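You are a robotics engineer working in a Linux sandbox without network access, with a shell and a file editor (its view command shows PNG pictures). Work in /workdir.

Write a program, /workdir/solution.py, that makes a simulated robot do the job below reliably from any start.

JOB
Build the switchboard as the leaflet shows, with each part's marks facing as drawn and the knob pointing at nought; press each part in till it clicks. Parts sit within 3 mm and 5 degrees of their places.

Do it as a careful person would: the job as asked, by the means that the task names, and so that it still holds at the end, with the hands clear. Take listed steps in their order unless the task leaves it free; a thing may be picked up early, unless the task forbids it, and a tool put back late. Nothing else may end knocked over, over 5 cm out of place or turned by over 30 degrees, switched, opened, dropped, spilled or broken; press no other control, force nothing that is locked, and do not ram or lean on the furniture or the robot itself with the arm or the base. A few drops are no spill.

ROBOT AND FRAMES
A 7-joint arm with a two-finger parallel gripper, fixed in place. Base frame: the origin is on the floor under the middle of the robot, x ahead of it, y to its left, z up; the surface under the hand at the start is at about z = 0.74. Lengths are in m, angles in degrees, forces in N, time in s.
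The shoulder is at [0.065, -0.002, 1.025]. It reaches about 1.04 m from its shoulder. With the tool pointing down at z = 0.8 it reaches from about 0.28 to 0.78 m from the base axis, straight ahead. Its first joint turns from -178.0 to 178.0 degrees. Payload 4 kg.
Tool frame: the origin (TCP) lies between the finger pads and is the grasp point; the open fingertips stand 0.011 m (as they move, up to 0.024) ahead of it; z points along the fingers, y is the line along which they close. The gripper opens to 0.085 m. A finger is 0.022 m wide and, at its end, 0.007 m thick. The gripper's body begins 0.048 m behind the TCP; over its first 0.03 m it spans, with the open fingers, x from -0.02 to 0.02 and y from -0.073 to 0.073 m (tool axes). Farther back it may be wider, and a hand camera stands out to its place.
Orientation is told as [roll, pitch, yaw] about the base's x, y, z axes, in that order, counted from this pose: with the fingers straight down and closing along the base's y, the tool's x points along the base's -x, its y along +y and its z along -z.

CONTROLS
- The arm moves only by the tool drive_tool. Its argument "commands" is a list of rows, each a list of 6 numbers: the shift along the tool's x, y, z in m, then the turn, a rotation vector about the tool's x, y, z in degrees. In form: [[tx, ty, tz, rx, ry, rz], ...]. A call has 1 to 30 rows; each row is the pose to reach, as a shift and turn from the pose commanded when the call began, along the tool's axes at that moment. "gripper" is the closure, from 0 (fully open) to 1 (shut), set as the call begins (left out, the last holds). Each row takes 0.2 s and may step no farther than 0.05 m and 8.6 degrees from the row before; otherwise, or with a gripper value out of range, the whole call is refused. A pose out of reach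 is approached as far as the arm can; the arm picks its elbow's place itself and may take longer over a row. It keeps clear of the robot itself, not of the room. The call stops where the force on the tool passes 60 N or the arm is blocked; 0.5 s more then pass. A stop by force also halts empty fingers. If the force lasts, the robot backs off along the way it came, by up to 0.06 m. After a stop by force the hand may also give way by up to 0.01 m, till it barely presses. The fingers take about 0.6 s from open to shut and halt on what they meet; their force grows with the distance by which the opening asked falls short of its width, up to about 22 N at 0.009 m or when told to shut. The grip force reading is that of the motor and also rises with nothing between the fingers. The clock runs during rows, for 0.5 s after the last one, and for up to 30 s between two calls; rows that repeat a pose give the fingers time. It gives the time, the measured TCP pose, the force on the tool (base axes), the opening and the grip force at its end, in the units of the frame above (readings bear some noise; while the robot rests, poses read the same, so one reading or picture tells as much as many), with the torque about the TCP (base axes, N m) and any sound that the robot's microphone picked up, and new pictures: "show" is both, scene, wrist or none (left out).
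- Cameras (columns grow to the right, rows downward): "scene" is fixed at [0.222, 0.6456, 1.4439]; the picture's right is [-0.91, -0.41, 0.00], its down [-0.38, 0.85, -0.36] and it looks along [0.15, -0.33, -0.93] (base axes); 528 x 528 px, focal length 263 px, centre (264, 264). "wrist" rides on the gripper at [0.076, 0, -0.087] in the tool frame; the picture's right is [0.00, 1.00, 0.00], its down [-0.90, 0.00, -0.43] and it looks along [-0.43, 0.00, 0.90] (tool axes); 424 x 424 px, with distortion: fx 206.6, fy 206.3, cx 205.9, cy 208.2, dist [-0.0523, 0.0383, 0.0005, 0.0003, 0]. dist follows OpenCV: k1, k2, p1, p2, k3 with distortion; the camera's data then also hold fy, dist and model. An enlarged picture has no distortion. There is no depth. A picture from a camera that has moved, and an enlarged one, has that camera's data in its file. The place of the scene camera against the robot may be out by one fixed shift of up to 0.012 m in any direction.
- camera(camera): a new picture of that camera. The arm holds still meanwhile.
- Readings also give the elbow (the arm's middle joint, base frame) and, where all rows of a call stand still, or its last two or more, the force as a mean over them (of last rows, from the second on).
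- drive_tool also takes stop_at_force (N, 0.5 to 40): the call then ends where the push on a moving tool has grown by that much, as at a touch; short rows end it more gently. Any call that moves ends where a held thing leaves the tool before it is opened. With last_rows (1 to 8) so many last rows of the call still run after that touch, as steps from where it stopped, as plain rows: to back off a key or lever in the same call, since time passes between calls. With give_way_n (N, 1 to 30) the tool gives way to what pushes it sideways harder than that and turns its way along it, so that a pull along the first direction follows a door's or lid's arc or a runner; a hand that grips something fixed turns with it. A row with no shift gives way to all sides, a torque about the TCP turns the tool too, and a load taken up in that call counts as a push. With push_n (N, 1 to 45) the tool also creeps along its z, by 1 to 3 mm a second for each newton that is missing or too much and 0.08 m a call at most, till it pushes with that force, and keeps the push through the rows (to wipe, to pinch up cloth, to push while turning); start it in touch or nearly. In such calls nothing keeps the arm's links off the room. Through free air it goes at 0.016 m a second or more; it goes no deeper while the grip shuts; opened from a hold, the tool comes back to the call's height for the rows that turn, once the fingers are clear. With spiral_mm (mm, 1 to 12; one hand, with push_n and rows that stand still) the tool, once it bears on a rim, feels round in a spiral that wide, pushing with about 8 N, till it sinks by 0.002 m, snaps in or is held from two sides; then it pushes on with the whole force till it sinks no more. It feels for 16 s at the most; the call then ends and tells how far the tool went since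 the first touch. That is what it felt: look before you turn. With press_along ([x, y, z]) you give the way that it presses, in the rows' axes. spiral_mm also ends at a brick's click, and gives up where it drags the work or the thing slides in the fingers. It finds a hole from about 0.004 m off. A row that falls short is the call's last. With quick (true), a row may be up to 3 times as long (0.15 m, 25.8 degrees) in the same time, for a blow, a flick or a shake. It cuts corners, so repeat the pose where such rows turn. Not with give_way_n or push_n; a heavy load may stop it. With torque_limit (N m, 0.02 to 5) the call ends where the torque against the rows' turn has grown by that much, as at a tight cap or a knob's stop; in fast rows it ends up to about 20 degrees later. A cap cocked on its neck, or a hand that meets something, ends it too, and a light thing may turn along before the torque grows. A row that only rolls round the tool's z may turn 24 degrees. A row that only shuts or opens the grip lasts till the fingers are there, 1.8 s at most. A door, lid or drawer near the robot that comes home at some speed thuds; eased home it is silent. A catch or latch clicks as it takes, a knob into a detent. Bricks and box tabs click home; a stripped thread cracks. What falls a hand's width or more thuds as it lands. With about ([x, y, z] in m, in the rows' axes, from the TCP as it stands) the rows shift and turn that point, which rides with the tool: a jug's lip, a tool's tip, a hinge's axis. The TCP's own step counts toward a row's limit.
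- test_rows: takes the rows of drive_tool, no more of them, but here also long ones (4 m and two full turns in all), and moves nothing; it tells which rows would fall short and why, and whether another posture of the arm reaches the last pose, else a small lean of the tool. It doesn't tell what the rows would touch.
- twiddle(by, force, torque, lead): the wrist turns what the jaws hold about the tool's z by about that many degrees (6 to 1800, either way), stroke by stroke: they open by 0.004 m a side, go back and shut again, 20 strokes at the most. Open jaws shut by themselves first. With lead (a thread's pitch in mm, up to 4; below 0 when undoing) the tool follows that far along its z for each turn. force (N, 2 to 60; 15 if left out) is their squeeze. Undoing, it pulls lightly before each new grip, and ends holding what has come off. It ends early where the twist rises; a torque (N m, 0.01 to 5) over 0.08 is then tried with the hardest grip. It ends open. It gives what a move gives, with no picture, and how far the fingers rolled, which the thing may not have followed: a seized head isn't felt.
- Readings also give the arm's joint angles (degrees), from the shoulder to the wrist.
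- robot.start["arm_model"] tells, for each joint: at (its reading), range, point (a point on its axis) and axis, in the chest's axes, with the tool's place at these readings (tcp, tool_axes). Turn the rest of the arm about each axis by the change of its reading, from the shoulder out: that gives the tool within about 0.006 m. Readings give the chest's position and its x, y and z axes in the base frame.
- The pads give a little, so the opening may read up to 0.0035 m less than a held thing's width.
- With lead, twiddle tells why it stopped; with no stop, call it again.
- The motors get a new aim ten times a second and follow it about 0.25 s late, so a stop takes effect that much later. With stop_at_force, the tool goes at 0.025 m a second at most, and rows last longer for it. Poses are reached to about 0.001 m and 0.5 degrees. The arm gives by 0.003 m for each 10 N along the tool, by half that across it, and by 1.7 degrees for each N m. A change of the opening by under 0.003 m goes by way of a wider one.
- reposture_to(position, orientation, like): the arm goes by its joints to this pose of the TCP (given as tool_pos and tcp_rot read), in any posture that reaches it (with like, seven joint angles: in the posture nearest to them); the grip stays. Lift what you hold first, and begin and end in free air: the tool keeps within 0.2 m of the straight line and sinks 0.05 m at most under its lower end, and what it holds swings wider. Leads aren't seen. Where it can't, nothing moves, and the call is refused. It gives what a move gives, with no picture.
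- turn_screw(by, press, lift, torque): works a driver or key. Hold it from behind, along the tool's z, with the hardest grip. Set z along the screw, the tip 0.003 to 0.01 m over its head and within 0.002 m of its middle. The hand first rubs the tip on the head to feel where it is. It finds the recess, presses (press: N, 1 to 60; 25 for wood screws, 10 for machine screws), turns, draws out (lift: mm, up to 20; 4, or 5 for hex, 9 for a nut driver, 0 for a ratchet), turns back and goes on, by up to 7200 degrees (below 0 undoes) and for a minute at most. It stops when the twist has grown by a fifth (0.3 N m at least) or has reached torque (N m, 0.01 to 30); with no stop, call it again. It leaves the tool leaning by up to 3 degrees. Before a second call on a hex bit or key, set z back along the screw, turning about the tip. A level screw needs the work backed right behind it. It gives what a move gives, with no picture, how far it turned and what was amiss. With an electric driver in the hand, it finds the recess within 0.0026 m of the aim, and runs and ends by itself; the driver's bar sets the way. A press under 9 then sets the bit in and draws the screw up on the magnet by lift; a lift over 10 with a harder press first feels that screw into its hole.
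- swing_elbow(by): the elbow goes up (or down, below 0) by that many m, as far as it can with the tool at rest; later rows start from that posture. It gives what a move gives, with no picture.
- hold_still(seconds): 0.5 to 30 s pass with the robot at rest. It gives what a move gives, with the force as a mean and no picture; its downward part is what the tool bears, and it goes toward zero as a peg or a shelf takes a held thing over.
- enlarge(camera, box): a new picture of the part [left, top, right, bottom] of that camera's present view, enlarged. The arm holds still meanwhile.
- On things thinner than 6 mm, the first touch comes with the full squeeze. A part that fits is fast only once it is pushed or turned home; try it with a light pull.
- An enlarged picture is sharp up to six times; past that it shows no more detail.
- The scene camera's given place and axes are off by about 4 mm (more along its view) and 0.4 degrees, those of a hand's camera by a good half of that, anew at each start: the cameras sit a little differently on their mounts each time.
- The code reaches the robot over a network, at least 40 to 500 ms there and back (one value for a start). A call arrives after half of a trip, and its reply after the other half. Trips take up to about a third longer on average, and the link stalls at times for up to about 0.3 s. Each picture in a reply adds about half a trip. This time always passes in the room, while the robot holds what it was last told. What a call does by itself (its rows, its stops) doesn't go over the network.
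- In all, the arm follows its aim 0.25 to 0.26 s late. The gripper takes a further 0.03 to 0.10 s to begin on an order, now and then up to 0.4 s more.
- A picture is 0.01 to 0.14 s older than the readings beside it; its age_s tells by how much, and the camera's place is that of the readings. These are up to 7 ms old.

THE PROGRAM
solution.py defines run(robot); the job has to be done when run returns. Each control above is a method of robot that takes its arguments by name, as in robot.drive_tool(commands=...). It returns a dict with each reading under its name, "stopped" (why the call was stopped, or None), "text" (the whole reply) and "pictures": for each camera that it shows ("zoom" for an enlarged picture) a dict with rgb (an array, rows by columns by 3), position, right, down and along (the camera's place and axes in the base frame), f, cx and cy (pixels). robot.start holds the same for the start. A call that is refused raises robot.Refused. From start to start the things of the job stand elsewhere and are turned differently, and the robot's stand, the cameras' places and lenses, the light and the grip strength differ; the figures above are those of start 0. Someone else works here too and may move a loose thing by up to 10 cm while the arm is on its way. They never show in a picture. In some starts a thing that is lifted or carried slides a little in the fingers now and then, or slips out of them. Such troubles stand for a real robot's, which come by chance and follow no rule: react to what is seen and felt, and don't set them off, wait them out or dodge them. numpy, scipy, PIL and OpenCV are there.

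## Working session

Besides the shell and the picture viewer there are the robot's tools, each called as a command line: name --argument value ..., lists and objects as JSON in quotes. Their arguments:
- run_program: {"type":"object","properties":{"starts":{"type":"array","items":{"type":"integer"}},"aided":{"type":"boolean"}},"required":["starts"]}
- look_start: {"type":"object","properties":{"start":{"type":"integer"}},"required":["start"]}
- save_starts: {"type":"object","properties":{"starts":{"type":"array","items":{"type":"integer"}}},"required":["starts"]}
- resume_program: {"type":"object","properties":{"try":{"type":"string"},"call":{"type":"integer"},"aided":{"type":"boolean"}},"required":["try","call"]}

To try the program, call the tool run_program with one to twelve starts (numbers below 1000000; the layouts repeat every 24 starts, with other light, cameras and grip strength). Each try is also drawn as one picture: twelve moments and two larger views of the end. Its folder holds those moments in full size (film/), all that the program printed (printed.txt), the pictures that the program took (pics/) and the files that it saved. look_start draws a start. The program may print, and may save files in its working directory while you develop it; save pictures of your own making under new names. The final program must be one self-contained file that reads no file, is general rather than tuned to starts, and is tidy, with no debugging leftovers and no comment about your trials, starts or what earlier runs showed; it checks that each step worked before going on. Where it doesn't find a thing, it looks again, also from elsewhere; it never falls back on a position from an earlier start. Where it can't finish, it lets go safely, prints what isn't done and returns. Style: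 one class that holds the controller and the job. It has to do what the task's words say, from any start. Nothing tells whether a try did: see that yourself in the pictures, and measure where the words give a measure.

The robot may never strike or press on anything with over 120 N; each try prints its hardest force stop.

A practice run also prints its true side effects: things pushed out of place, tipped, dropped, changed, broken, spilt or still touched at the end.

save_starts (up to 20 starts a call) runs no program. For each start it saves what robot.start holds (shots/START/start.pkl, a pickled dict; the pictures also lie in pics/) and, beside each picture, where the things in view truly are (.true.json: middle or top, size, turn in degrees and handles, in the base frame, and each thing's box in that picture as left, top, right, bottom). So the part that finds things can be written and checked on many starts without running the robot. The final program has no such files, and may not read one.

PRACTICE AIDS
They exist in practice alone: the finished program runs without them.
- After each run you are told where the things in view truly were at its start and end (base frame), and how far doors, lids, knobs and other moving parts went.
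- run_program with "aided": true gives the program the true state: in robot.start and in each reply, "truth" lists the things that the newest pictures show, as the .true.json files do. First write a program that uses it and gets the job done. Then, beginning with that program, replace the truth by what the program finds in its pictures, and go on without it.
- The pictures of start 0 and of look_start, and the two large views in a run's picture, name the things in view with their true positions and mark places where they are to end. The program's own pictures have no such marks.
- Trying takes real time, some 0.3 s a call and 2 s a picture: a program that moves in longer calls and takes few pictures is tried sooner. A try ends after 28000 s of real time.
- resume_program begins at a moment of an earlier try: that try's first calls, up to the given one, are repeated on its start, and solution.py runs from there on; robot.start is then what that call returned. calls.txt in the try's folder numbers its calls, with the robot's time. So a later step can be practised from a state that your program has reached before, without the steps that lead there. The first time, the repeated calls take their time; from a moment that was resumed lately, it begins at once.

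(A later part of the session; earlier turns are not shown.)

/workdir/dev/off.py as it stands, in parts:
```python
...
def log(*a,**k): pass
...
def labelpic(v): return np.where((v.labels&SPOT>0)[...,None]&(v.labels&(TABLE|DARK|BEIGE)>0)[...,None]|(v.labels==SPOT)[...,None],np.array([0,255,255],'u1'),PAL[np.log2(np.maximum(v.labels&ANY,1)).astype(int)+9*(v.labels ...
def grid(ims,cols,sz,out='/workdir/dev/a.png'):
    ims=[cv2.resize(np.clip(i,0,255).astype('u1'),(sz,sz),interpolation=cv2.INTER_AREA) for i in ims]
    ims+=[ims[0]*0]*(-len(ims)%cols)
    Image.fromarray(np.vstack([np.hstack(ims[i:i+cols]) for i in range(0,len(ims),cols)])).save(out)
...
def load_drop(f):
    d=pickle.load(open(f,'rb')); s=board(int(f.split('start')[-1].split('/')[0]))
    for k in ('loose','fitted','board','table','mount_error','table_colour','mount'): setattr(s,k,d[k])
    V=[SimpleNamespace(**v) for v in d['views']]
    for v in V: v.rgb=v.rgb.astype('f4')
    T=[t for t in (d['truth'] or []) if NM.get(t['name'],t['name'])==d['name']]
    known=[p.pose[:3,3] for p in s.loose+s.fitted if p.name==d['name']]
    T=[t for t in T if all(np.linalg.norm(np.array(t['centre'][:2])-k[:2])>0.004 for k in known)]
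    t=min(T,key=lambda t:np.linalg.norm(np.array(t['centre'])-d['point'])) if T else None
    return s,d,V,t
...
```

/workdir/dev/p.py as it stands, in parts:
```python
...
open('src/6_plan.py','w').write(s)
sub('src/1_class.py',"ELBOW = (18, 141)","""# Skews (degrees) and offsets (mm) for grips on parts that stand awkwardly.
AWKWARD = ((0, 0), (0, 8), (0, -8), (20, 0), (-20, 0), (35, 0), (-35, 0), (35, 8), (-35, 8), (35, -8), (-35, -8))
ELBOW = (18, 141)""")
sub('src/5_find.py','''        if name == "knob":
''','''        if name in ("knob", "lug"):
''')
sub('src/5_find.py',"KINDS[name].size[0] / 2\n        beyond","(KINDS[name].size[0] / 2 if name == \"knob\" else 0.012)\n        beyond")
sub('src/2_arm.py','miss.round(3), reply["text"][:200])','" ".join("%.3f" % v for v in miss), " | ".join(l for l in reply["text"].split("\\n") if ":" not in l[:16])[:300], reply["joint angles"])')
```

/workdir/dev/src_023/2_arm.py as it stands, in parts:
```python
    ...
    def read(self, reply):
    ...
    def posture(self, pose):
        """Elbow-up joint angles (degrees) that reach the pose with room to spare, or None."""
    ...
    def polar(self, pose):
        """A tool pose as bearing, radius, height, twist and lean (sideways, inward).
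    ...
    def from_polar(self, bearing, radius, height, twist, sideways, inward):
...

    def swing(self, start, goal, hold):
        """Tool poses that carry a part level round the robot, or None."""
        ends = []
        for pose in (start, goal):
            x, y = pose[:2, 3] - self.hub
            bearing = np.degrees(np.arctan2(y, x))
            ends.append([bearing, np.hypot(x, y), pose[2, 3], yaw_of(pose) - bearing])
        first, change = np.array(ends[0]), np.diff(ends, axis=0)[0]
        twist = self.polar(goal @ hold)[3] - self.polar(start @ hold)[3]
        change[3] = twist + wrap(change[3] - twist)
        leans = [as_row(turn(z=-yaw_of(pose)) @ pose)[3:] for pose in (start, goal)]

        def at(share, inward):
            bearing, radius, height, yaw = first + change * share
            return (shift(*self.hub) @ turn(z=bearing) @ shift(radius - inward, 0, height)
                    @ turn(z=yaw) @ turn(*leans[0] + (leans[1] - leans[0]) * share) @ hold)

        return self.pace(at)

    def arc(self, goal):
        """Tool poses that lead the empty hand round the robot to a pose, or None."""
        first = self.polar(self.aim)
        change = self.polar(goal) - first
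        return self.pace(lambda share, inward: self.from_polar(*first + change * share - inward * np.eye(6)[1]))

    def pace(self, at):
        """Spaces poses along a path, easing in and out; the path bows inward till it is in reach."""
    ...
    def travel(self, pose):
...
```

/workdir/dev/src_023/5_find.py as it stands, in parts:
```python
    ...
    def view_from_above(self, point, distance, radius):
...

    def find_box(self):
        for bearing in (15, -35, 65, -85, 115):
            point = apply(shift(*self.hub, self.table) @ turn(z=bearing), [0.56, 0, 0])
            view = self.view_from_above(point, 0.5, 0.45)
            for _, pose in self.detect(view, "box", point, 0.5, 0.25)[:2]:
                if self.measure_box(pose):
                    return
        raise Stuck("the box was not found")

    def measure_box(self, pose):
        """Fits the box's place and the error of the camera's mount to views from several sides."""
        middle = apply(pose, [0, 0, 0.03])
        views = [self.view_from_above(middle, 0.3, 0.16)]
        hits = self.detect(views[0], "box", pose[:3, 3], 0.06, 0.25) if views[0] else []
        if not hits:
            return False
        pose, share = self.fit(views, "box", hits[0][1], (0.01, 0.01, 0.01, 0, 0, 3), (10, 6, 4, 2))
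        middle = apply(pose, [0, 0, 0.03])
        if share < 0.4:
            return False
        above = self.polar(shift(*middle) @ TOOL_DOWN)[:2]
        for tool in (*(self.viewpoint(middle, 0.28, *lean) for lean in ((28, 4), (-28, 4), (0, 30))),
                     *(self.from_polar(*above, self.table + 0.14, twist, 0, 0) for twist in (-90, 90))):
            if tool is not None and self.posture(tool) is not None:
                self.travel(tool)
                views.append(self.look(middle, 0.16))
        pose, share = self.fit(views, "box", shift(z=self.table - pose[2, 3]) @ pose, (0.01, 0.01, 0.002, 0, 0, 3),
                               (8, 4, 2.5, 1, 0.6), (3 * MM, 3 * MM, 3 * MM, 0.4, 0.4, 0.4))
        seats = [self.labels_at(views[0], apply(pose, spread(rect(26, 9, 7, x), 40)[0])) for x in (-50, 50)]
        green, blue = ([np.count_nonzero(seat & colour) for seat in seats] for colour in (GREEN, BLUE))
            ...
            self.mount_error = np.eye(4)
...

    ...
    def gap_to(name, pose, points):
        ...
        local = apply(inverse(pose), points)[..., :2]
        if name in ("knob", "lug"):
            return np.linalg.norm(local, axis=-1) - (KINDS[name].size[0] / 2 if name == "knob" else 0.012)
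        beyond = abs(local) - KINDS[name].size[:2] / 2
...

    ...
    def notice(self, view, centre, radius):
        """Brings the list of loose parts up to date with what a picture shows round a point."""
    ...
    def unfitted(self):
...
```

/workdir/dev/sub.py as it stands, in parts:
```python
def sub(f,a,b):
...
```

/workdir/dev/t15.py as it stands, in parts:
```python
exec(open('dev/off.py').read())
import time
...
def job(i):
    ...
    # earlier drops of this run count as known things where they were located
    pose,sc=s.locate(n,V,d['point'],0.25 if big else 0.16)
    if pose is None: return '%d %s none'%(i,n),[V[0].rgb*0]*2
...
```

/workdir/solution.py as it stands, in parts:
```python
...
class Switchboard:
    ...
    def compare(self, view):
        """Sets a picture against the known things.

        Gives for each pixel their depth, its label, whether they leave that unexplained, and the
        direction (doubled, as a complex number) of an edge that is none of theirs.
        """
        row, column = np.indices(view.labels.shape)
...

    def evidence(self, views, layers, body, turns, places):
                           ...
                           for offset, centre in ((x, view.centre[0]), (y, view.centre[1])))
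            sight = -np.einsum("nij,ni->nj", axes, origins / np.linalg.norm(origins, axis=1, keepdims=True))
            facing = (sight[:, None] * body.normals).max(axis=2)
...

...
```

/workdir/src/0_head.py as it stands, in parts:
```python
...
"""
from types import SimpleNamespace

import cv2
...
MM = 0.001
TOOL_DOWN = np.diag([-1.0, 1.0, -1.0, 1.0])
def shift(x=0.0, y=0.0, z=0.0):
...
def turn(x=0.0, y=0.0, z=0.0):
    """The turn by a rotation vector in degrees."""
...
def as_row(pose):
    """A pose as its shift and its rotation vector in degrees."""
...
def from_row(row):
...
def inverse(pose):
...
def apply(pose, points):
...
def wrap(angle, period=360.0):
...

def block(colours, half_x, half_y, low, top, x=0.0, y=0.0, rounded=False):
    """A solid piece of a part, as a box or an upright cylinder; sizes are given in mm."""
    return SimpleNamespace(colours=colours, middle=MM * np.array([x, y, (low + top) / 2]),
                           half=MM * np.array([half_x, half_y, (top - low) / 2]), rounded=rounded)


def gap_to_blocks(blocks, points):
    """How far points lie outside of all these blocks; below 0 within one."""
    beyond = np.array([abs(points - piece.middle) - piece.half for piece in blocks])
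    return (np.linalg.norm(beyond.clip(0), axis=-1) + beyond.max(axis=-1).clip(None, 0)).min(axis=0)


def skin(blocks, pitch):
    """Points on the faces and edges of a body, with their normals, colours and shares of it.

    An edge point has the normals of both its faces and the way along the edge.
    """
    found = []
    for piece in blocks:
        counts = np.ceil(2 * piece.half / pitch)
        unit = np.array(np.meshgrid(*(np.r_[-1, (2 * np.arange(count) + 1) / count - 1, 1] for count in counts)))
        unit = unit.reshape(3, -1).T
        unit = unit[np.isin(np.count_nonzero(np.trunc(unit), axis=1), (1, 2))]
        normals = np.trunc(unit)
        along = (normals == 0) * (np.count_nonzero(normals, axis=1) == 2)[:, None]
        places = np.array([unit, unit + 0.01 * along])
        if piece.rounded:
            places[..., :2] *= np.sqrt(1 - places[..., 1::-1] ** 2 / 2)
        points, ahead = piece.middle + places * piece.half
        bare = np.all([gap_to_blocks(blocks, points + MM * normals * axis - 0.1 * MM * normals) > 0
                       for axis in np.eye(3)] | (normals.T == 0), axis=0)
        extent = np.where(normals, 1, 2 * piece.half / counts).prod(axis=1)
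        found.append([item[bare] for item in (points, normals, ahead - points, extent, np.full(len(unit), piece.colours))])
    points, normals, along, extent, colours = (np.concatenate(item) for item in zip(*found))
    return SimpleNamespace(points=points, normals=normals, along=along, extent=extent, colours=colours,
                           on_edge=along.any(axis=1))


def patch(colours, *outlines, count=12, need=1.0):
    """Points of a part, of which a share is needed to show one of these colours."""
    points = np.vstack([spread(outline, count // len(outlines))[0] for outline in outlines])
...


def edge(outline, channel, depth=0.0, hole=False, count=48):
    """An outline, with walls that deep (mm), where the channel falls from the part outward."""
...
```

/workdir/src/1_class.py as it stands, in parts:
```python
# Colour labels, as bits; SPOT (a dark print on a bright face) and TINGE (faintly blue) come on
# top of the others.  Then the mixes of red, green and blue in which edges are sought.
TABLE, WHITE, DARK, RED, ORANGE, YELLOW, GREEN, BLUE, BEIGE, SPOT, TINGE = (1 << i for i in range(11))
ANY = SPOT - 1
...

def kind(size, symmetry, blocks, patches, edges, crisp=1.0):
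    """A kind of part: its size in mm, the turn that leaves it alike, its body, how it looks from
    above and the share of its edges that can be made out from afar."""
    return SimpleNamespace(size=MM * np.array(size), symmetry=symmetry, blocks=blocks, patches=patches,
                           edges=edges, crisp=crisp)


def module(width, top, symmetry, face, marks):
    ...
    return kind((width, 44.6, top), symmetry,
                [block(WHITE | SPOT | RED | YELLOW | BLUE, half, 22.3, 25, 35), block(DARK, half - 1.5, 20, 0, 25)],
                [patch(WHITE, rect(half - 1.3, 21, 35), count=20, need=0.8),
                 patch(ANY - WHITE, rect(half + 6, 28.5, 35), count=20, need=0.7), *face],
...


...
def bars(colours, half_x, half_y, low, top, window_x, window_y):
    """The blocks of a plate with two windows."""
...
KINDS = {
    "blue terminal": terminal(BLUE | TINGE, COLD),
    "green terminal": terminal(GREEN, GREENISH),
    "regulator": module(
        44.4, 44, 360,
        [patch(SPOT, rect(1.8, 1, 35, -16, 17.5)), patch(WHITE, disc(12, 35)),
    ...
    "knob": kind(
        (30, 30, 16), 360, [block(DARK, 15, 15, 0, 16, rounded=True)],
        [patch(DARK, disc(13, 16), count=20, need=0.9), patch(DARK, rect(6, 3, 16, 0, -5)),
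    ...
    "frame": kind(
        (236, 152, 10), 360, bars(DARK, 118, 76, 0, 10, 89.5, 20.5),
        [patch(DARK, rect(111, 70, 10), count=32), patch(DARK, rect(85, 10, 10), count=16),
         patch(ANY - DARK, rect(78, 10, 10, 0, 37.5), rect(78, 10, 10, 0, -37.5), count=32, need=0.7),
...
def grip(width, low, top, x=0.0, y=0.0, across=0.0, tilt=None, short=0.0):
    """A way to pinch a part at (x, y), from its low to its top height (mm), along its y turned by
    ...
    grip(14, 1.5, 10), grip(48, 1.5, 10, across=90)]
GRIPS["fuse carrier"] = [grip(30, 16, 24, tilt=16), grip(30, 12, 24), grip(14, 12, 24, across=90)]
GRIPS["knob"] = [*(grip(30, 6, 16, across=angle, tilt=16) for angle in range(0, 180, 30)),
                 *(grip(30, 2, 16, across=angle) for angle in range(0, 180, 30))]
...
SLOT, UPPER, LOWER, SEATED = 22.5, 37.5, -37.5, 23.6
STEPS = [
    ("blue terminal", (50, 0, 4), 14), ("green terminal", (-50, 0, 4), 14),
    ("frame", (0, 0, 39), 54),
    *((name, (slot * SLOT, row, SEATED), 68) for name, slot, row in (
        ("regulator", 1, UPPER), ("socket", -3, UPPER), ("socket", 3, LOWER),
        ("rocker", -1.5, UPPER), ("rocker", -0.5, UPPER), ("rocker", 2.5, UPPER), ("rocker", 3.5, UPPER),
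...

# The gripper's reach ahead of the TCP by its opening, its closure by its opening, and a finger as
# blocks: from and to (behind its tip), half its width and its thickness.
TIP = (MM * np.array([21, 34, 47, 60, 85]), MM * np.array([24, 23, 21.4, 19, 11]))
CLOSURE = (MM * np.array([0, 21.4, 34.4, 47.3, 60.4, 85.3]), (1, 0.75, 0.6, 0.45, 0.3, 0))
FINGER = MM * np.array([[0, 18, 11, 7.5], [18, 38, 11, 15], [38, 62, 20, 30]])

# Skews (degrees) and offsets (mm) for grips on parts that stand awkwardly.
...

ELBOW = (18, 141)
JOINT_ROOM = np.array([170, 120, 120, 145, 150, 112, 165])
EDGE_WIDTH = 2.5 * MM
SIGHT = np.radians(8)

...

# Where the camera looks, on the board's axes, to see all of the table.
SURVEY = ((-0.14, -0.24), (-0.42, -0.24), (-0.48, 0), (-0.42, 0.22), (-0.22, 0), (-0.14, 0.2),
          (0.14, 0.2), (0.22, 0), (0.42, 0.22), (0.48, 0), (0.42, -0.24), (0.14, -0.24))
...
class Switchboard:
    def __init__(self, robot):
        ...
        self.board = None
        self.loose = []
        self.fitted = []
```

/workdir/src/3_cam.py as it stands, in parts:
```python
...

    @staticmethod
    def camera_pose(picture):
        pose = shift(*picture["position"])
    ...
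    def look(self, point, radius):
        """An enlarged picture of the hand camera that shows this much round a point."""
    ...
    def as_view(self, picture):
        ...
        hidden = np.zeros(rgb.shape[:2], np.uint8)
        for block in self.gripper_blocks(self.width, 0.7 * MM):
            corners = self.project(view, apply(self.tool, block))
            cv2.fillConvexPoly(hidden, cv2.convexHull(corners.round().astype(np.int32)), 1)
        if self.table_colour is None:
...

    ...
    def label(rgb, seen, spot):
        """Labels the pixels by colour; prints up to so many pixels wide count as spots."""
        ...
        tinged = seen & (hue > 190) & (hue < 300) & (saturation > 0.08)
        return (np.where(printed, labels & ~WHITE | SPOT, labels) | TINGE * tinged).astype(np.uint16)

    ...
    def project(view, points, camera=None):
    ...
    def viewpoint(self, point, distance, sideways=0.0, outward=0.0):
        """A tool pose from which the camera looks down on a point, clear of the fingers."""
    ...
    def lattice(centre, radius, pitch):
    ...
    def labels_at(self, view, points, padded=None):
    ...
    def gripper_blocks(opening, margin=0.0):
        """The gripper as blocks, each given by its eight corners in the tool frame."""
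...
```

```bash
cd /workdir
python3 - <<'E'
import sys; sys.path.insert(0,'dev')
from sub import sub
# ---- head
sub('src/0_head.py','from types import SimpleNamespace\n','from functools import lru_cache\nfrom itertools import islice, product\nfrom types import SimpleNamespace\n')
s=open('src/0_head.py').read()
a=s.index('def block(');b=s.index('def patch(')
s=s[:a]+'''def block(colours, half_x, half_y, low, top, x=0.0, y=0.0, rounded=False):
    """A piece of a body, as a box or an upright cylinder (mm); one without colours is only in the way."""
    return SimpleNamespace(colours=colours, middle=MM * np.array([x, y, (low + top) / 2]),
                           half=MM * np.array([half_x, half_y, (top - low) / 2]), rounded=rounded)


def corners(blocks):
    signs = np.array(list(product((-1, 1), repeat=3)))
    return np.vstack([piece.middle + signs * piece.half for piece in blocks])


def gap_to_blocks(blocks, points):
    """How far points lie outside of all these blocks; below 0 within one."""
    gaps = []
    for piece in blocks:
        offset = abs(points - piece.middle)
        if piece.rounded:
            offset[:, :2] = np.hypot(*offset.T[:2])[:, None] * [1, 0]
        beyond = offset - piece.half
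        gaps.append(np.linalg.norm(beyond.clip(0), axis=1) + beyond.max(axis=1).clip(None, 0))
    return np.min(gaps, axis=0)


def skin(blocks, pitch):
    """Points on the faces and edges of a body, with their normals, extents and colours.

    A point on an edge has the normals of both its faces and the way along the edge.
    """
    found = []
    for piece in blocks:
        counts = np.ceil(2 * piece.half / pitch)
        unit = np.array(list(product(*(np.r_[-1, (2 * np.arange(count) + 1) / count - 1, 1] for count in counts))))
        normals = np.trunc(unit)
        sides = np.count_nonzero(normals, axis=1)
        places = np.array([unit, unit + 0.01 * (normals == 0) * (sides == 2)[:, None]])
        keep = (sides == 1) | (sides == 2)
        if piece.rounded:
            places[..., :2] *= np.sqrt(1 - places[..., 1::-1] ** 2 / 2)
            keep &= (sides == 1) | (normals[:, 2] != 0)
        points, ahead = piece.middle + places * piece.half
        for other, axis in product(blocks, np.eye(3)):
            if other is not piece:
                keep &= gap_to_blocks([other], points + MM * normals * (axis - 0.1)) > 0
        extent = np.where(normals, 1, 2 * piece.half / counts).prod(axis=1)
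        found.append([item[keep] for item in (points, normals, ahead - points, extent, np.full(len(unit), piece.colours))])
    points, normals, along, extent, colours = (np.concatenate(item) for item in zip(*found))
    return SimpleNamespace(points=points, normals=normals, along=along, extent=extent, colours=colours,
                           on_edge=along.any(axis=1))


'''+s[b:]
open('src/0_head.py','w').write(s)
# ---- kinds
f='src/1_class.py'
sub(f,'''# Colour labels, as bits; SPOT (a dark print on a bright face) and TINGE (faintly blue) come on
# top of the others.  Then the mixes of red, green and blue in which edges are sought.
TABLE, WHITE, DARK, RED, ORANGE, YELLOW, GREEN, BLUE, BEIGE, SPOT, TINGE = (1 << i for i in range(11))''','''# Colour labels, as bits; SPOT (a dark print on a bright face), TINGE (faintly blue) and GREY (a dull
# white) come on top of the others.  Then the mixes of red, green and blue in which edges are sought.
TABLE, WHITE, DARK, RED, ORANGE, YELLOW, GREEN, BLUE, BEIGE, SPOT, TINGE, GREY = (1 << i for i in range(12))''')
sub(f,'def kind(size, symmetry, blocks,','def kind(size, symmetry, hull,')
sub(f,'''    return SimpleNamespace(size=MM * np.array(size), symmetry=symmetry, blocks=blocks, patches=patches,
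                           edges=edges, crisp=crisp)''','''    return SimpleNamespace(size=MM * np.array(size), symmetry=symmetry, hull=hull, patches=patches, edges=edges,
                           crisp=crisp, blocks=[piece for piece in hull if piece.colours],
                           colours=np.bitwise_or.reduce([piece.colours for piece in hull]))''')
sub(f,'''[block(WHITE | SPOT | RED | YELLOW | BLUE, half, 22.3, 25, 35), block(DARK, half - 1.5, 20, 0, 25)],''','''[block(WHITE | SPOT | RED | YELLOW | BLUE, half, 22.3, 25, 35),
                 block(DARK | GREY, half - 1.5, 20, 0, 25), block(0, 8.5, 10, 30, top)],''')
sub(f,'''[block(DARK, 15, 15, 0, 16, rounded=True)],''','''[block(DARK, 15, 15, 0, 16, rounded=True), block(WHITE, 1, 5, 16, 17, 0, 8.5)],''')
sub(f,'''(236, 152, 10), 360, bars(DARK, 118, 76, 0, 10, 89.5, 20.5),''','''(236, 152, 10), 360,
        [*bars(DARK | GREY, 118, 76, 0, 10, 89.5, 20.5), *(block(0, 69, 2, 0, 10, 0, y) for y in (-56, -19, 19, 56))],''')
sub(f,'''GRIPS["fuse carrier"] = [grip(30, 16, 24, tilt=16), grip(30, 12, 24), grip(14, 12, 24, across=90)]''','''GRIPS["fuse carrier"] = [grip(30, 8, 24, tilt=16, short=6), grip(30, 8, 24), grip(14, 8, 24, across=90)]''')
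sub(f,'grip(30, 6, 16, across=angle, tilt=16)','grip(30, 3, 16, across=angle, tilt=16)')
sub(f,'''# The gripper's reach ahead of the TCP by its opening, its closure by its opening, and a finger as
# blocks: from and to (behind its tip), half its width and its thickness.''','''# The gripper's reach ahead of the TCP and its closure, both by its opening.''')
sub(f,'''FINGER = MM * np.array([[0, 18, 11, 7.5], [18, 38, 11, 15], [38, 62, 20, 30]])
''','''WRIST = [block(0, 50, 44, -150, -78, -6), block(0, 32, 24, -128, -74, 70), block(0, 68, 52, -310, -150, 16)]


def gripper(opening):
    """The fingers and the palm as blocks in the tool frame."""
    tip, gap = np.interp(opening, *TIP) / MM, opening / MM / 2
    return [block(0, 20, 73, -78, -48),
            *(block(0, half, thick / 2, tip - end, tip - begin, 0, side * (gap + thick / 2)) for side in (-1, 1)
              for begin, end, half, thick in ((0, 18, 11, 7.5), (18, 38, 11, 15), (38, 62, 20, 30)))]


@lru_cache(maxsize=None)
def hand_points(opening):
    """Points on the hand and wrist in the tool frame, closest together at the fingertips."""
    pieces = gripper(opening) + WRIST
    return np.vstack([corners(pieces), *(skin([piece], 5.5 * MM - 0.12 * piece.middle[2]).points for piece in pieces)])

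''')
sub(f,'''ELBOW = (18''','''# The ways a part can rest, by how far it is tipped (degrees): upright, on a side, on an end, upside down.
RESTS = ((0, turn()), (90, turn(y=90)), (90, turn(y=-90)), (90, turn(x=90)), (90, turn(x=-90)), (180, turn(x=180)))

ELBOW = (18''')
sub(f,'''        self.loose = []
''','''        self.random = np.random.default_rng(0)
        self.loose = []
''')
# ---- arm: swing
s=open('src/2_arm.py').read()
a=s.index('    def swing(');b=s.index('    def arc(')
s=s[:a]+'''    def swing(self, start, goal, hold):
        """Tool poses that carry a part round the robot, tipping it no more than its goal asks, or None."""
        first, last = (self.polar(shift(*pose[:3, 3]) @ TOOL_DOWN)[:3] for pose in (start, goal))
        change = goal @ inverse(start)
        spin = (self.polar(goal @ hold) - self.polar(start @ hold))[[0, 3]].sum()
        spin += wrap(np.degrees(2 * np.arctan2(*Rotation.from_matrix(change[:3, :3]).as_quat()[2:])) - spin)
        tip = as_row(turn(z=-spin) @ change)[3:]

        def at(share, inward):
            bearing, radius, height = first + (last - first) * share
            pose = turn(z=spin * share) @ turn(*tip * share) @ start
            pose[:3, 3] = apply(shift(*self.hub) @ turn(z=bearing), [radius - inward, 0, height])
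            return pose @ hold

        return self.pace(at)

'''+s[b:]
open('src/2_arm.py','w').write(s)
# ---- cam
f='src/3_cam.py'
sub(f,'''        for block in self.gripper_blocks(self.width, 0.7 * MM):
            corners = self.project(view, apply(self.tool, block))
            cv2.fillConvexPoly(hidden, cv2.convexHull(corners.round().astype(np.int32)), 1)''','''        for piece in gripper(self.width):
            piece.half += 0.7 * MM
            outline = self.project(view, apply(self.tool, corners([piece])))
            cv2.fillConvexPoly(hidden, cv2.convexHull(outline.round().astype(np.int32)), 1)''')
sub(f,'''        return (np.where(printed, labels & ~WHITE | SPOT, labels) | TINGE * tinged).astype(np.uint16)''','''        dull = (labels == WHITE) & (light < 1.6)
        return (np.where(printed, labels & ~WHITE | SPOT, labels) | TINGE * tinged | GREY * dull).astype(np.uint16)''')
s=open(f).read(); s=s[:s.index('    @staticmethod\n    def gripper_blocks')].rstrip()+'\n'; open(f,'w').write(s)
sub('src/5_find.py','''        if name in ("knob", "lug"):
            return np.linalg.norm(local, axis=-1) - (KINDS[name].size[0] / 2 if name == "knob" else 0.012)''','''        if name == "knob":
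            return np.linalg.norm(local, axis=-1) - KINDS[name].size[0] / 2''')
E
cat > src/5b_fallen.py <<'E'

    # ------------------------------------------------------------------ finding fallen parts

    def known_things(self):
        return [SimpleNamespace(name="box", pose=self.board), *self.fitted, *self.loose]

    def lacking(self, name):
        """Whether fewer loose parts of a kind are known than the steps still call for."""
        return sum(part.name == name for part in self.loose) < sum(step[0] == name for step in STEPS[len(self.fitted):])

    def compare(self, view):
        """Sets a picture against the known things.

        Gives for each pixel their depth, its label, that label again where they leave it unexplained,
        and the direction (doubled, as a complex number) of an edge that is none of theirs.
        """
        row, column = np.indices(view.labels.shape)
        rays = np.dstack([(column - view.centre[0]) / view.f, (row - view.centre[1]) / view.f, np.ones(row.shape)])
        rays = rays @ view.pose[:3, :3].T
        depth = (self.table - view.pose[2, 3]) / rays[..., 2].clip(None, -0.01)
        expected, owner = np.full(row.shape, TABLE), np.zeros(row.shape, np.uint8)
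        for number, thing in enumerate(self.known_things()):
            eye, ways = apply(inverse(thing.pose), view.pose[:3, 3]), rays @ thing.pose[:3, :3] + 1e-9
            for piece in KINDS[thing.name].blocks:
                cuts = [(piece.middle + side * piece.half - eye) / ways for side in (-1, 1)]
                entry = np.minimum(*cuts)
                near = entry.max(axis=2)
                hit = (near < np.maximum(*cuts).min(axis=2)) & (near < depth)
                on_top = entry[hit, 2] == near[hit]
                depth[hit], owner[hit] = near[hit], 2 * number + 1 + on_top
                expected[hit] = np.where(on_top, piece.colours | TABLE * piece.rounded, ANY | SPOT)
        stray = cv2.morphologyEx(((view.labels & expected == 0) & (view.labels > 0)).astype(np.uint8),
                                 cv2.MORPH_OPEN, np.ones((4, 4), np.uint8))
        image = cv2.GaussianBlur(np.log(view.rgb + 15), (0, 0), 1.0)
        slope = ((np.gradient(image, axis=1) + 1j * np.gradient(image, axis=0)) ** 2).mean(axis=2)
        slope *= (cv2.morphologyEx(owner, cv2.MORPH_GRADIENT, np.ones((5, 5), np.uint8)) == 0) / (abs(slope) + 0.025 ** 2)
        return [np.pad(layer, 1) for layer in (depth * (view.labels > 0), view.labels, view.labels * stray, slope)]

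    def evidence(self, views, layers, body, turns, places):
        """How much of what is unexplained a body accounts for at each of these poses; about 1 for all."""
        face, rim = ~body.on_edge, body.on_edge
        upward = (turns[:, 2] @ body.normals[face].T) > 0.5
        shaded = DARK | np.where(body.colours[face] & WHITE, TABLE | BEIGE, 0)
        total = np.zeros(len(places))
        for view, (depth, labels, stray, slope) in zip(views, layers):
            camera = inverse(view.pose)
            axes, origins = camera[:3, :3] @ turns, apply(camera, places)
            x, y, z = np.moveaxis(axes @ body.points.T + origins[..., None], 1, 0)
            column, row = (np.clip(offset / z * view.f + centre + 1.5, 0, len(labels) - 1).astype(int)
                           for offset, centre in ((x, view.centre[0]), (y, view.centre[1])))
            sight = -np.einsum("nij,ni->nj", axes, origins / np.linalg.norm(origins, axis=1, keepdims=True))
            facing = (sight[:, None] * body.normals).max(axis=2)
            weight = body.extent * (z < depth[row, column] + 2 * MM)
            shown, unexplained = (layer[row[:, face], column[:, face]] for layer in (labels, stray))
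            own = shown & body.colours[face] > 0
            value = np.where(own | ~upward & (shown & shaded > 0), (unexplained > 0) * (0.5 + 0.5 * own) + 0.1 * own, -1)
            total += np.sum(value * (weight * facing)[:, face], axis=1)
            dx, dy, dz = np.moveaxis(axes @ body.along[rim].T, 1, 0)
            way = dx - dz * x[:, rim] / z[:, rim] + 1j * (dy - dz * y[:, rim] / z[:, rim])
            agreement = -np.real(slope[row[:, rim], column[:, rim]] * np.conj(way) ** 2) / np.sum(body.along[rim] ** 2, 1)
            total += 2.5 * MM * np.sum(agreement * (weight * (facing > 0.05))[:, rim], axis=1)
        sunk = self.table - 2 * MM - places[:, 2] - (turns[:, 2] @ body.points.T).min(axis=1)
        return total / (len(views) * body.extent[face].sum() / 4) - sunk.clip(0) / 0.03

    def locate(self, name, views, layers, point):
        """The likeliest pose near a point, however it lies, of a part that is not among the known things.

        Random poses are scored, and the best are improved by ever smaller random steps.
        """
        part, random = KINDS[name], self.random
        span, middle = np.linalg.norm(part.size), part.size * [0, 0, 0.5]
        reach = 0.04 + span / 2
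        cloud = np.r_[point[:2], self.table] + random.uniform([-reach, -reach, 0], [reach, reach, 0.11], (200000, 3))
        votes = np.sum([self.labels_at(view, cloud, stray) & part.colours > 0
                        for view, (_, _, stray, _) in zip(views, layers)], axis=0)
        seeds = cloud[votes >= max(len(views) - 1, 2)]
        if len(seeds) == 0:
            return SimpleNamespace(name=name, pose=None, score=0.0)

        def judge():
            return self.evidence(views, layers, body, turns.as_matrix(), places - turns.apply(middle))

        body, count = skin(part.blocks, span / 9), 8000
        rests = Rotation.from_matrix([rest[:3, :3] for tipped, rest in RESTS if span < 0.1 or not tipped])
        turns = (Rotation.from_rotvec(random.normal(0, 0.6 if span < 0.1 else 0.3, (count, 3)) * random.random((count, 1)))
                 * Rotation.from_rotvec(np.outer(random.uniform(0, 2 * np.pi, count), [0, 0, 1]))
                 * rests[random.integers(len(rests), size=count)])
        places = random.choice(seeds, count) - turns.apply(random.choice(body.points, count) - middle)
        scores = judge()
        for keep, stride, fineness in ((200, 0.1, 9), (80, 0.06, 9), (30, 0.035, 14), (8, 0.018, 18), (3, 0.008, 22)):
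            body = skin(part.blocks, span / fineness)
            if keep < 10 and part.blocks[0].rounded:
                spins = Rotation.from_euler("zx", list(product(range(0, 360, 5), (0, 180))), degrees=True)
                turns, places = turns[scores.argmax()] * spins, places[[scores.argmax()] * len(spins)]
                scores = judge()
            best = np.argsort(-scores)[:keep]
            for _ in range(8):
                steps = random.normal(0, stride, (2, 10 * keep, 3)) * random.random((10 * keep, 1))
                steps[:, ::10] = 0
                turns = Rotation.from_rotvec(2.5 * steps[0]) * turns[best.repeat(10)]
                places = places[best.repeat(10)] + span * steps[1]
                scores = judge()
                best = scores.reshape(keep, 10).argmax(axis=1) + 10 * np.arange(keep)
            turns, places, scores = turns[best], places[best], scores[best]
        best = scores.argmax()
        pose = from_row(np.r_[places[best], turns[best].as_rotvec(degrees=True)]) @ shift(*-middle)
        if part.blocks[0].rounded:
            pose = pose @ turn(z=-np.degrees(np.arctan2(*pose[2, :2])))
        return SimpleNamespace(name=name, pose=pose, score=scores[best])

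    def examine(self, name, point):
        """Looks at a point from several sides; gives the lacking part that lies there, or None."""
        point = np.r_[point[:2], self.table + 0.025]
        distance, radius = (0.4, 0.25) if KINDS[name].size[0] > 0.1 else (0.28, 0.14)
        views = self.views_round(point, distance, radius, ((0, 0), (28, 4), (-28, 4), (0, 30)))
        layers = [self.compare(view) for view in views]
        found = [self.locate(other, views, layers, point) for other in self.unfitted()
                 if other == name or self.lacking(other)]
        part = max(found, key=lambda part: (part.score - 0.45) * np.prod(KINDS[part.name].size) ** (2 / 3))
        log("  EXAMINE", part.name, part.score, part.pose is not None and inverse(self.board) @ part.pose, case=(self, views, part, point))
        return part if part.score > 0.45 else None

    def strays(self, view, name, centre, radius):
        """Places on the table or the board where a picture shows a part's colours unexplained."""
        pitch = 4 * MM
        points = self.lattice(centre + [0, 0, 0.03], radius, pitch)
        x, y, _ = apply(inverse(self.board), points).T
        inside = (abs(x) < BENCH[0]) & (y > BENCH[1]) & (y < np.where(abs(x) < LEAFLET[0], LEAFLET[1], BENCH[2]))
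        shown = inside & (self.labels_at(view, points, self.compare(view)[2]) & KINDS[name].colours > 0)
        size = KINDS[name].size[:2]
        window = int(np.hypot(*size) / pitch) | 1
        area = pitch ** 2 * cv2.boxFilter(shown.reshape(round(len(shown) ** 0.5), -1).astype(np.float32), -1, (window, window),
                                          normalize=False, borderType=cv2.BORDER_CONSTANT).ravel()
        places = []
        while area.max() > 0.12 * size.prod() and len(places) < 2:
            near = np.linalg.norm(points - points[area.argmax()], axis=1) < window * pitch
            places.append(points[near & shown].mean(axis=0))
            area[near] = 0
        return places

    def seek(self, name, point):
        """Searches from a point outward for a part that is lacking; gives it if it has to be rescued."""
        spots = [apply(self.board, [*spot + self.random.uniform(-0.03, 0.03, 2), 0]) for spot in ((0, 0), *SURVEY)]
        for spot in (np.r_[point[:2], self.table], *sorted(spots, key=lambda spot: np.linalg.norm(spot - point))):
            view = self.view_from_above(spot, 0.4, 0.22)
            if view is None:
                continue
            self.notice(view, spot, 0.22)
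            if not self.lacking(name):
                return None
            for place in self.strays(view, name, spot, 0.22):
                part = self.examine(name, place)
                if part is not None:
                    return part
        return None
E
python3 - <<'E'
import sys; sys.path.insert(0,'/workdir/dev')
from sub import sub
sub('src/1_class.py','EDGE_WIDTH = 2.5 * MM\n','')
sub('src/1_class.py','''# Where the camera looks, on the board's axes, to see all of the table.
''','''# On the board's axes: the table's half length, near and far edge; half the leaflet's width and its
# foot; and where the camera looks to see all of the table.
BENCH, LEAFLET = (0.64, -0.39, 0.42), (0.27, 0.24)
''')
sub('src/5_find.py','''    def find_box(self):''','''    def views_round(self, point, distance, radius, leans):
        """Pictures of a point with the camera leaning sideways and outward by these angles."""
        views = []
        for pose in (self.viewpoint(point, distance, *lean) for lean in leans):
            if pose is not None:
                self.travel(pose)
                views.append(self.look(point, radius))
        return views

    def find_box(self):''')
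sub('src/5_find.py','''        for tool in (*(self.viewpoint(middle, 0.28, *lean) for lean in ((28, 4), (-28, 4), (0, 30))),
                     *(self.from_polar(*above, self.table + 0.14, twist, 0, 0) for twist in (-90, 90))):
            if tool is not None and self.posture(tool) is not None:''','''        views += self.views_round(middle, 0.28, 0.16, ((28, 4), (-28, 4), (0, 30)))
        for tool in (self.from_polar(*above, self.table + 0.14, twist, 0, 0) for twist in (-90, 90)):
            if self.posture(tool) is not None:''')
sub('dev/off.py',"    for v in V: v.rgb=v.rgb.astype('f4')\n    T=","""    for v in V:
        v.rgb=v.rgb.astype('f4'); dist=(v.pose[2,3]-s.table-0.03)/max(-v.pose[2,2],0.3); v.labels=s.label(v.rgb,v.labels>0,int(0.007*v.f/dist)*2+1)
    T=""")
sub('dev/t15.py',"pose,sc=s.locate(n,V,d['point'],0.25 if big else 0.16)","L=[s.compare(v) for v in V]; st=s.strays(V[0],n,d['point']-[0,0,.02],0.25 if big else .16)\n    if t: st=[np.array(t['centre'])+[.015,-.015,0]]\n    if not st: return '%d %s no strays'%(i,n),[V[0].rgb*0]*2\n    p=s.locate(n,V,L,st[0]); pose,sc=p.pose,p.score")
E
python3 dev/t15.py
```

```text
0 blue terminal 1.52 up [ 0.   -1.   -0.02] err [-0. -0.  0.] 7s
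1 green terminal 1.75 up [ 0.03 -1.   -0.07] err [-1.  0.  0.] 6s
2 knob 0.77 up [ 0.    0.04 -1.  ] err None 7s
3 rocker 1.33 up [-1.   -0.01  0.09] err [ 0.  2. -0.] 6s
4 socket 0.75 up [-0.01 -0.99  0.16] err [-1. -1.  0.] 6s
5 usb 1.17 up [ 1.   -0.01  0.09] err [-1.  1.  0.] 7s
6 frame 1.54 up [0.4  0.   0.92] err [ 1. -1.  2.] 6s
7 cover 1.58 up [-0.02 -0.08  1.  ] err None 6s
8 green terminal 1.49 up [-0.01 -0.98 -0.21] err [0. 0. 1.] 7s
9 blue terminal 1.65 up [-0.02  0.12 -0.99] err [ 0.  1. -1.] 6s
10 fuse carrier 1.24 up [0.98 0.03 0.22] err None 7s
11 knob 0.73 up [0.   0.02 1.  ] err None 7s
12 bell push 1.31 up [-1.   -0.04 -0.01] err [-1. -0. -0.] 5s
13 regulator 0.90 up [0.02 0.99 0.11] err [-0.  0.  1.] 7s
14 indicator 1.26 up [-0.99  0.09  0.12] err [-2.  1.  1.] 7s
15 frame 1.51 up [-0.04  0.1   0.99] err [-0.  1.  1.] 6s
16 regulator 0.78 up [-0.15 -0.59  0.79] err [-1. -0. -0.] 8s
17 rocker 0.73 up [-0.02 -0.62  0.78] err [-2. -1.  1.] 7s
18 rocker 0.69 up [-0.02 -0.61  0.79] err [-0.  0.  1.] 7s
19 usb 0.73 up [ 0.05 -0.65  0.76] err [ 2. 34.  3.] 7s
20 socket 0.96 up [-0.03  0.99  0.12] err [0. 1. 0.] 6s
21 rocker 0.81 up [-1.    0.01  0.07] err [ 1.  1. -1.] 6s
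22 knob 0.89 up [-0.    0.09 -1.  ] err None 7s
23 fuse carrier 1.12 up [0.99 0.02 0.15] err None 6s
24 rocker 0.65 up [0.07 0.08 0.99] err [-1.  0.  0.] 7s
25 rocker 0.66 up [-0.01  0.02  1.  ] err [-0.  1.  0.] 7s
26 usb 1.07 up [-0.91  0.3  -0.27] err [-1. -0. -0.] 8s
27 bell push 1.00 up [ 0.91 -0.3  -0.28] err [-40.  70.  -5.] 7s
28 indicator 1.40 up [1.   0.01 0.08] err [-2. -0.  1.] 7s
29 fuse module 1.07 up [-1.    0.02  0.09] err [-2.  2. -0.] 7s
30 knob 0.89 up [-0.    0.08 -1.  ] err None 6s
31 socket 1.05 up [0.   0.02 1.  ] err [-1.  0. -0.] 8s
32 socket 0.92 up [-0.05  0.01  1.  ] err [-76.  28.   4.] 8s
33 rocker 0.74 up [ 0.01 -0.61  0.79] err [0. 0. 0.] 7s
34 usb 1.41 up [1.   0.01 0.01] err [-0.  0.  0.] 5s
35 rocker 0.45 up [-0.05  0.47  0.88] err [ 0. -0.  1.] 8s
36 usb 1.13 up [-1.    0.04 -0.01] err [-0.  0. -0.] 8s
37 usb 1.14 up [ 1.   -0.01 -0.02] err [  7. -38.  39.] 8s
38 indicator 1.10 up [-1.   -0.03  0.09] err [-1. -2. -1.] 7s
39 bell push none
40 knob 1.01 up [-0.    0.88  0.47] err None 7s
41 cover 1.26 up [0.09 0.45 0.89] err None 7s
```

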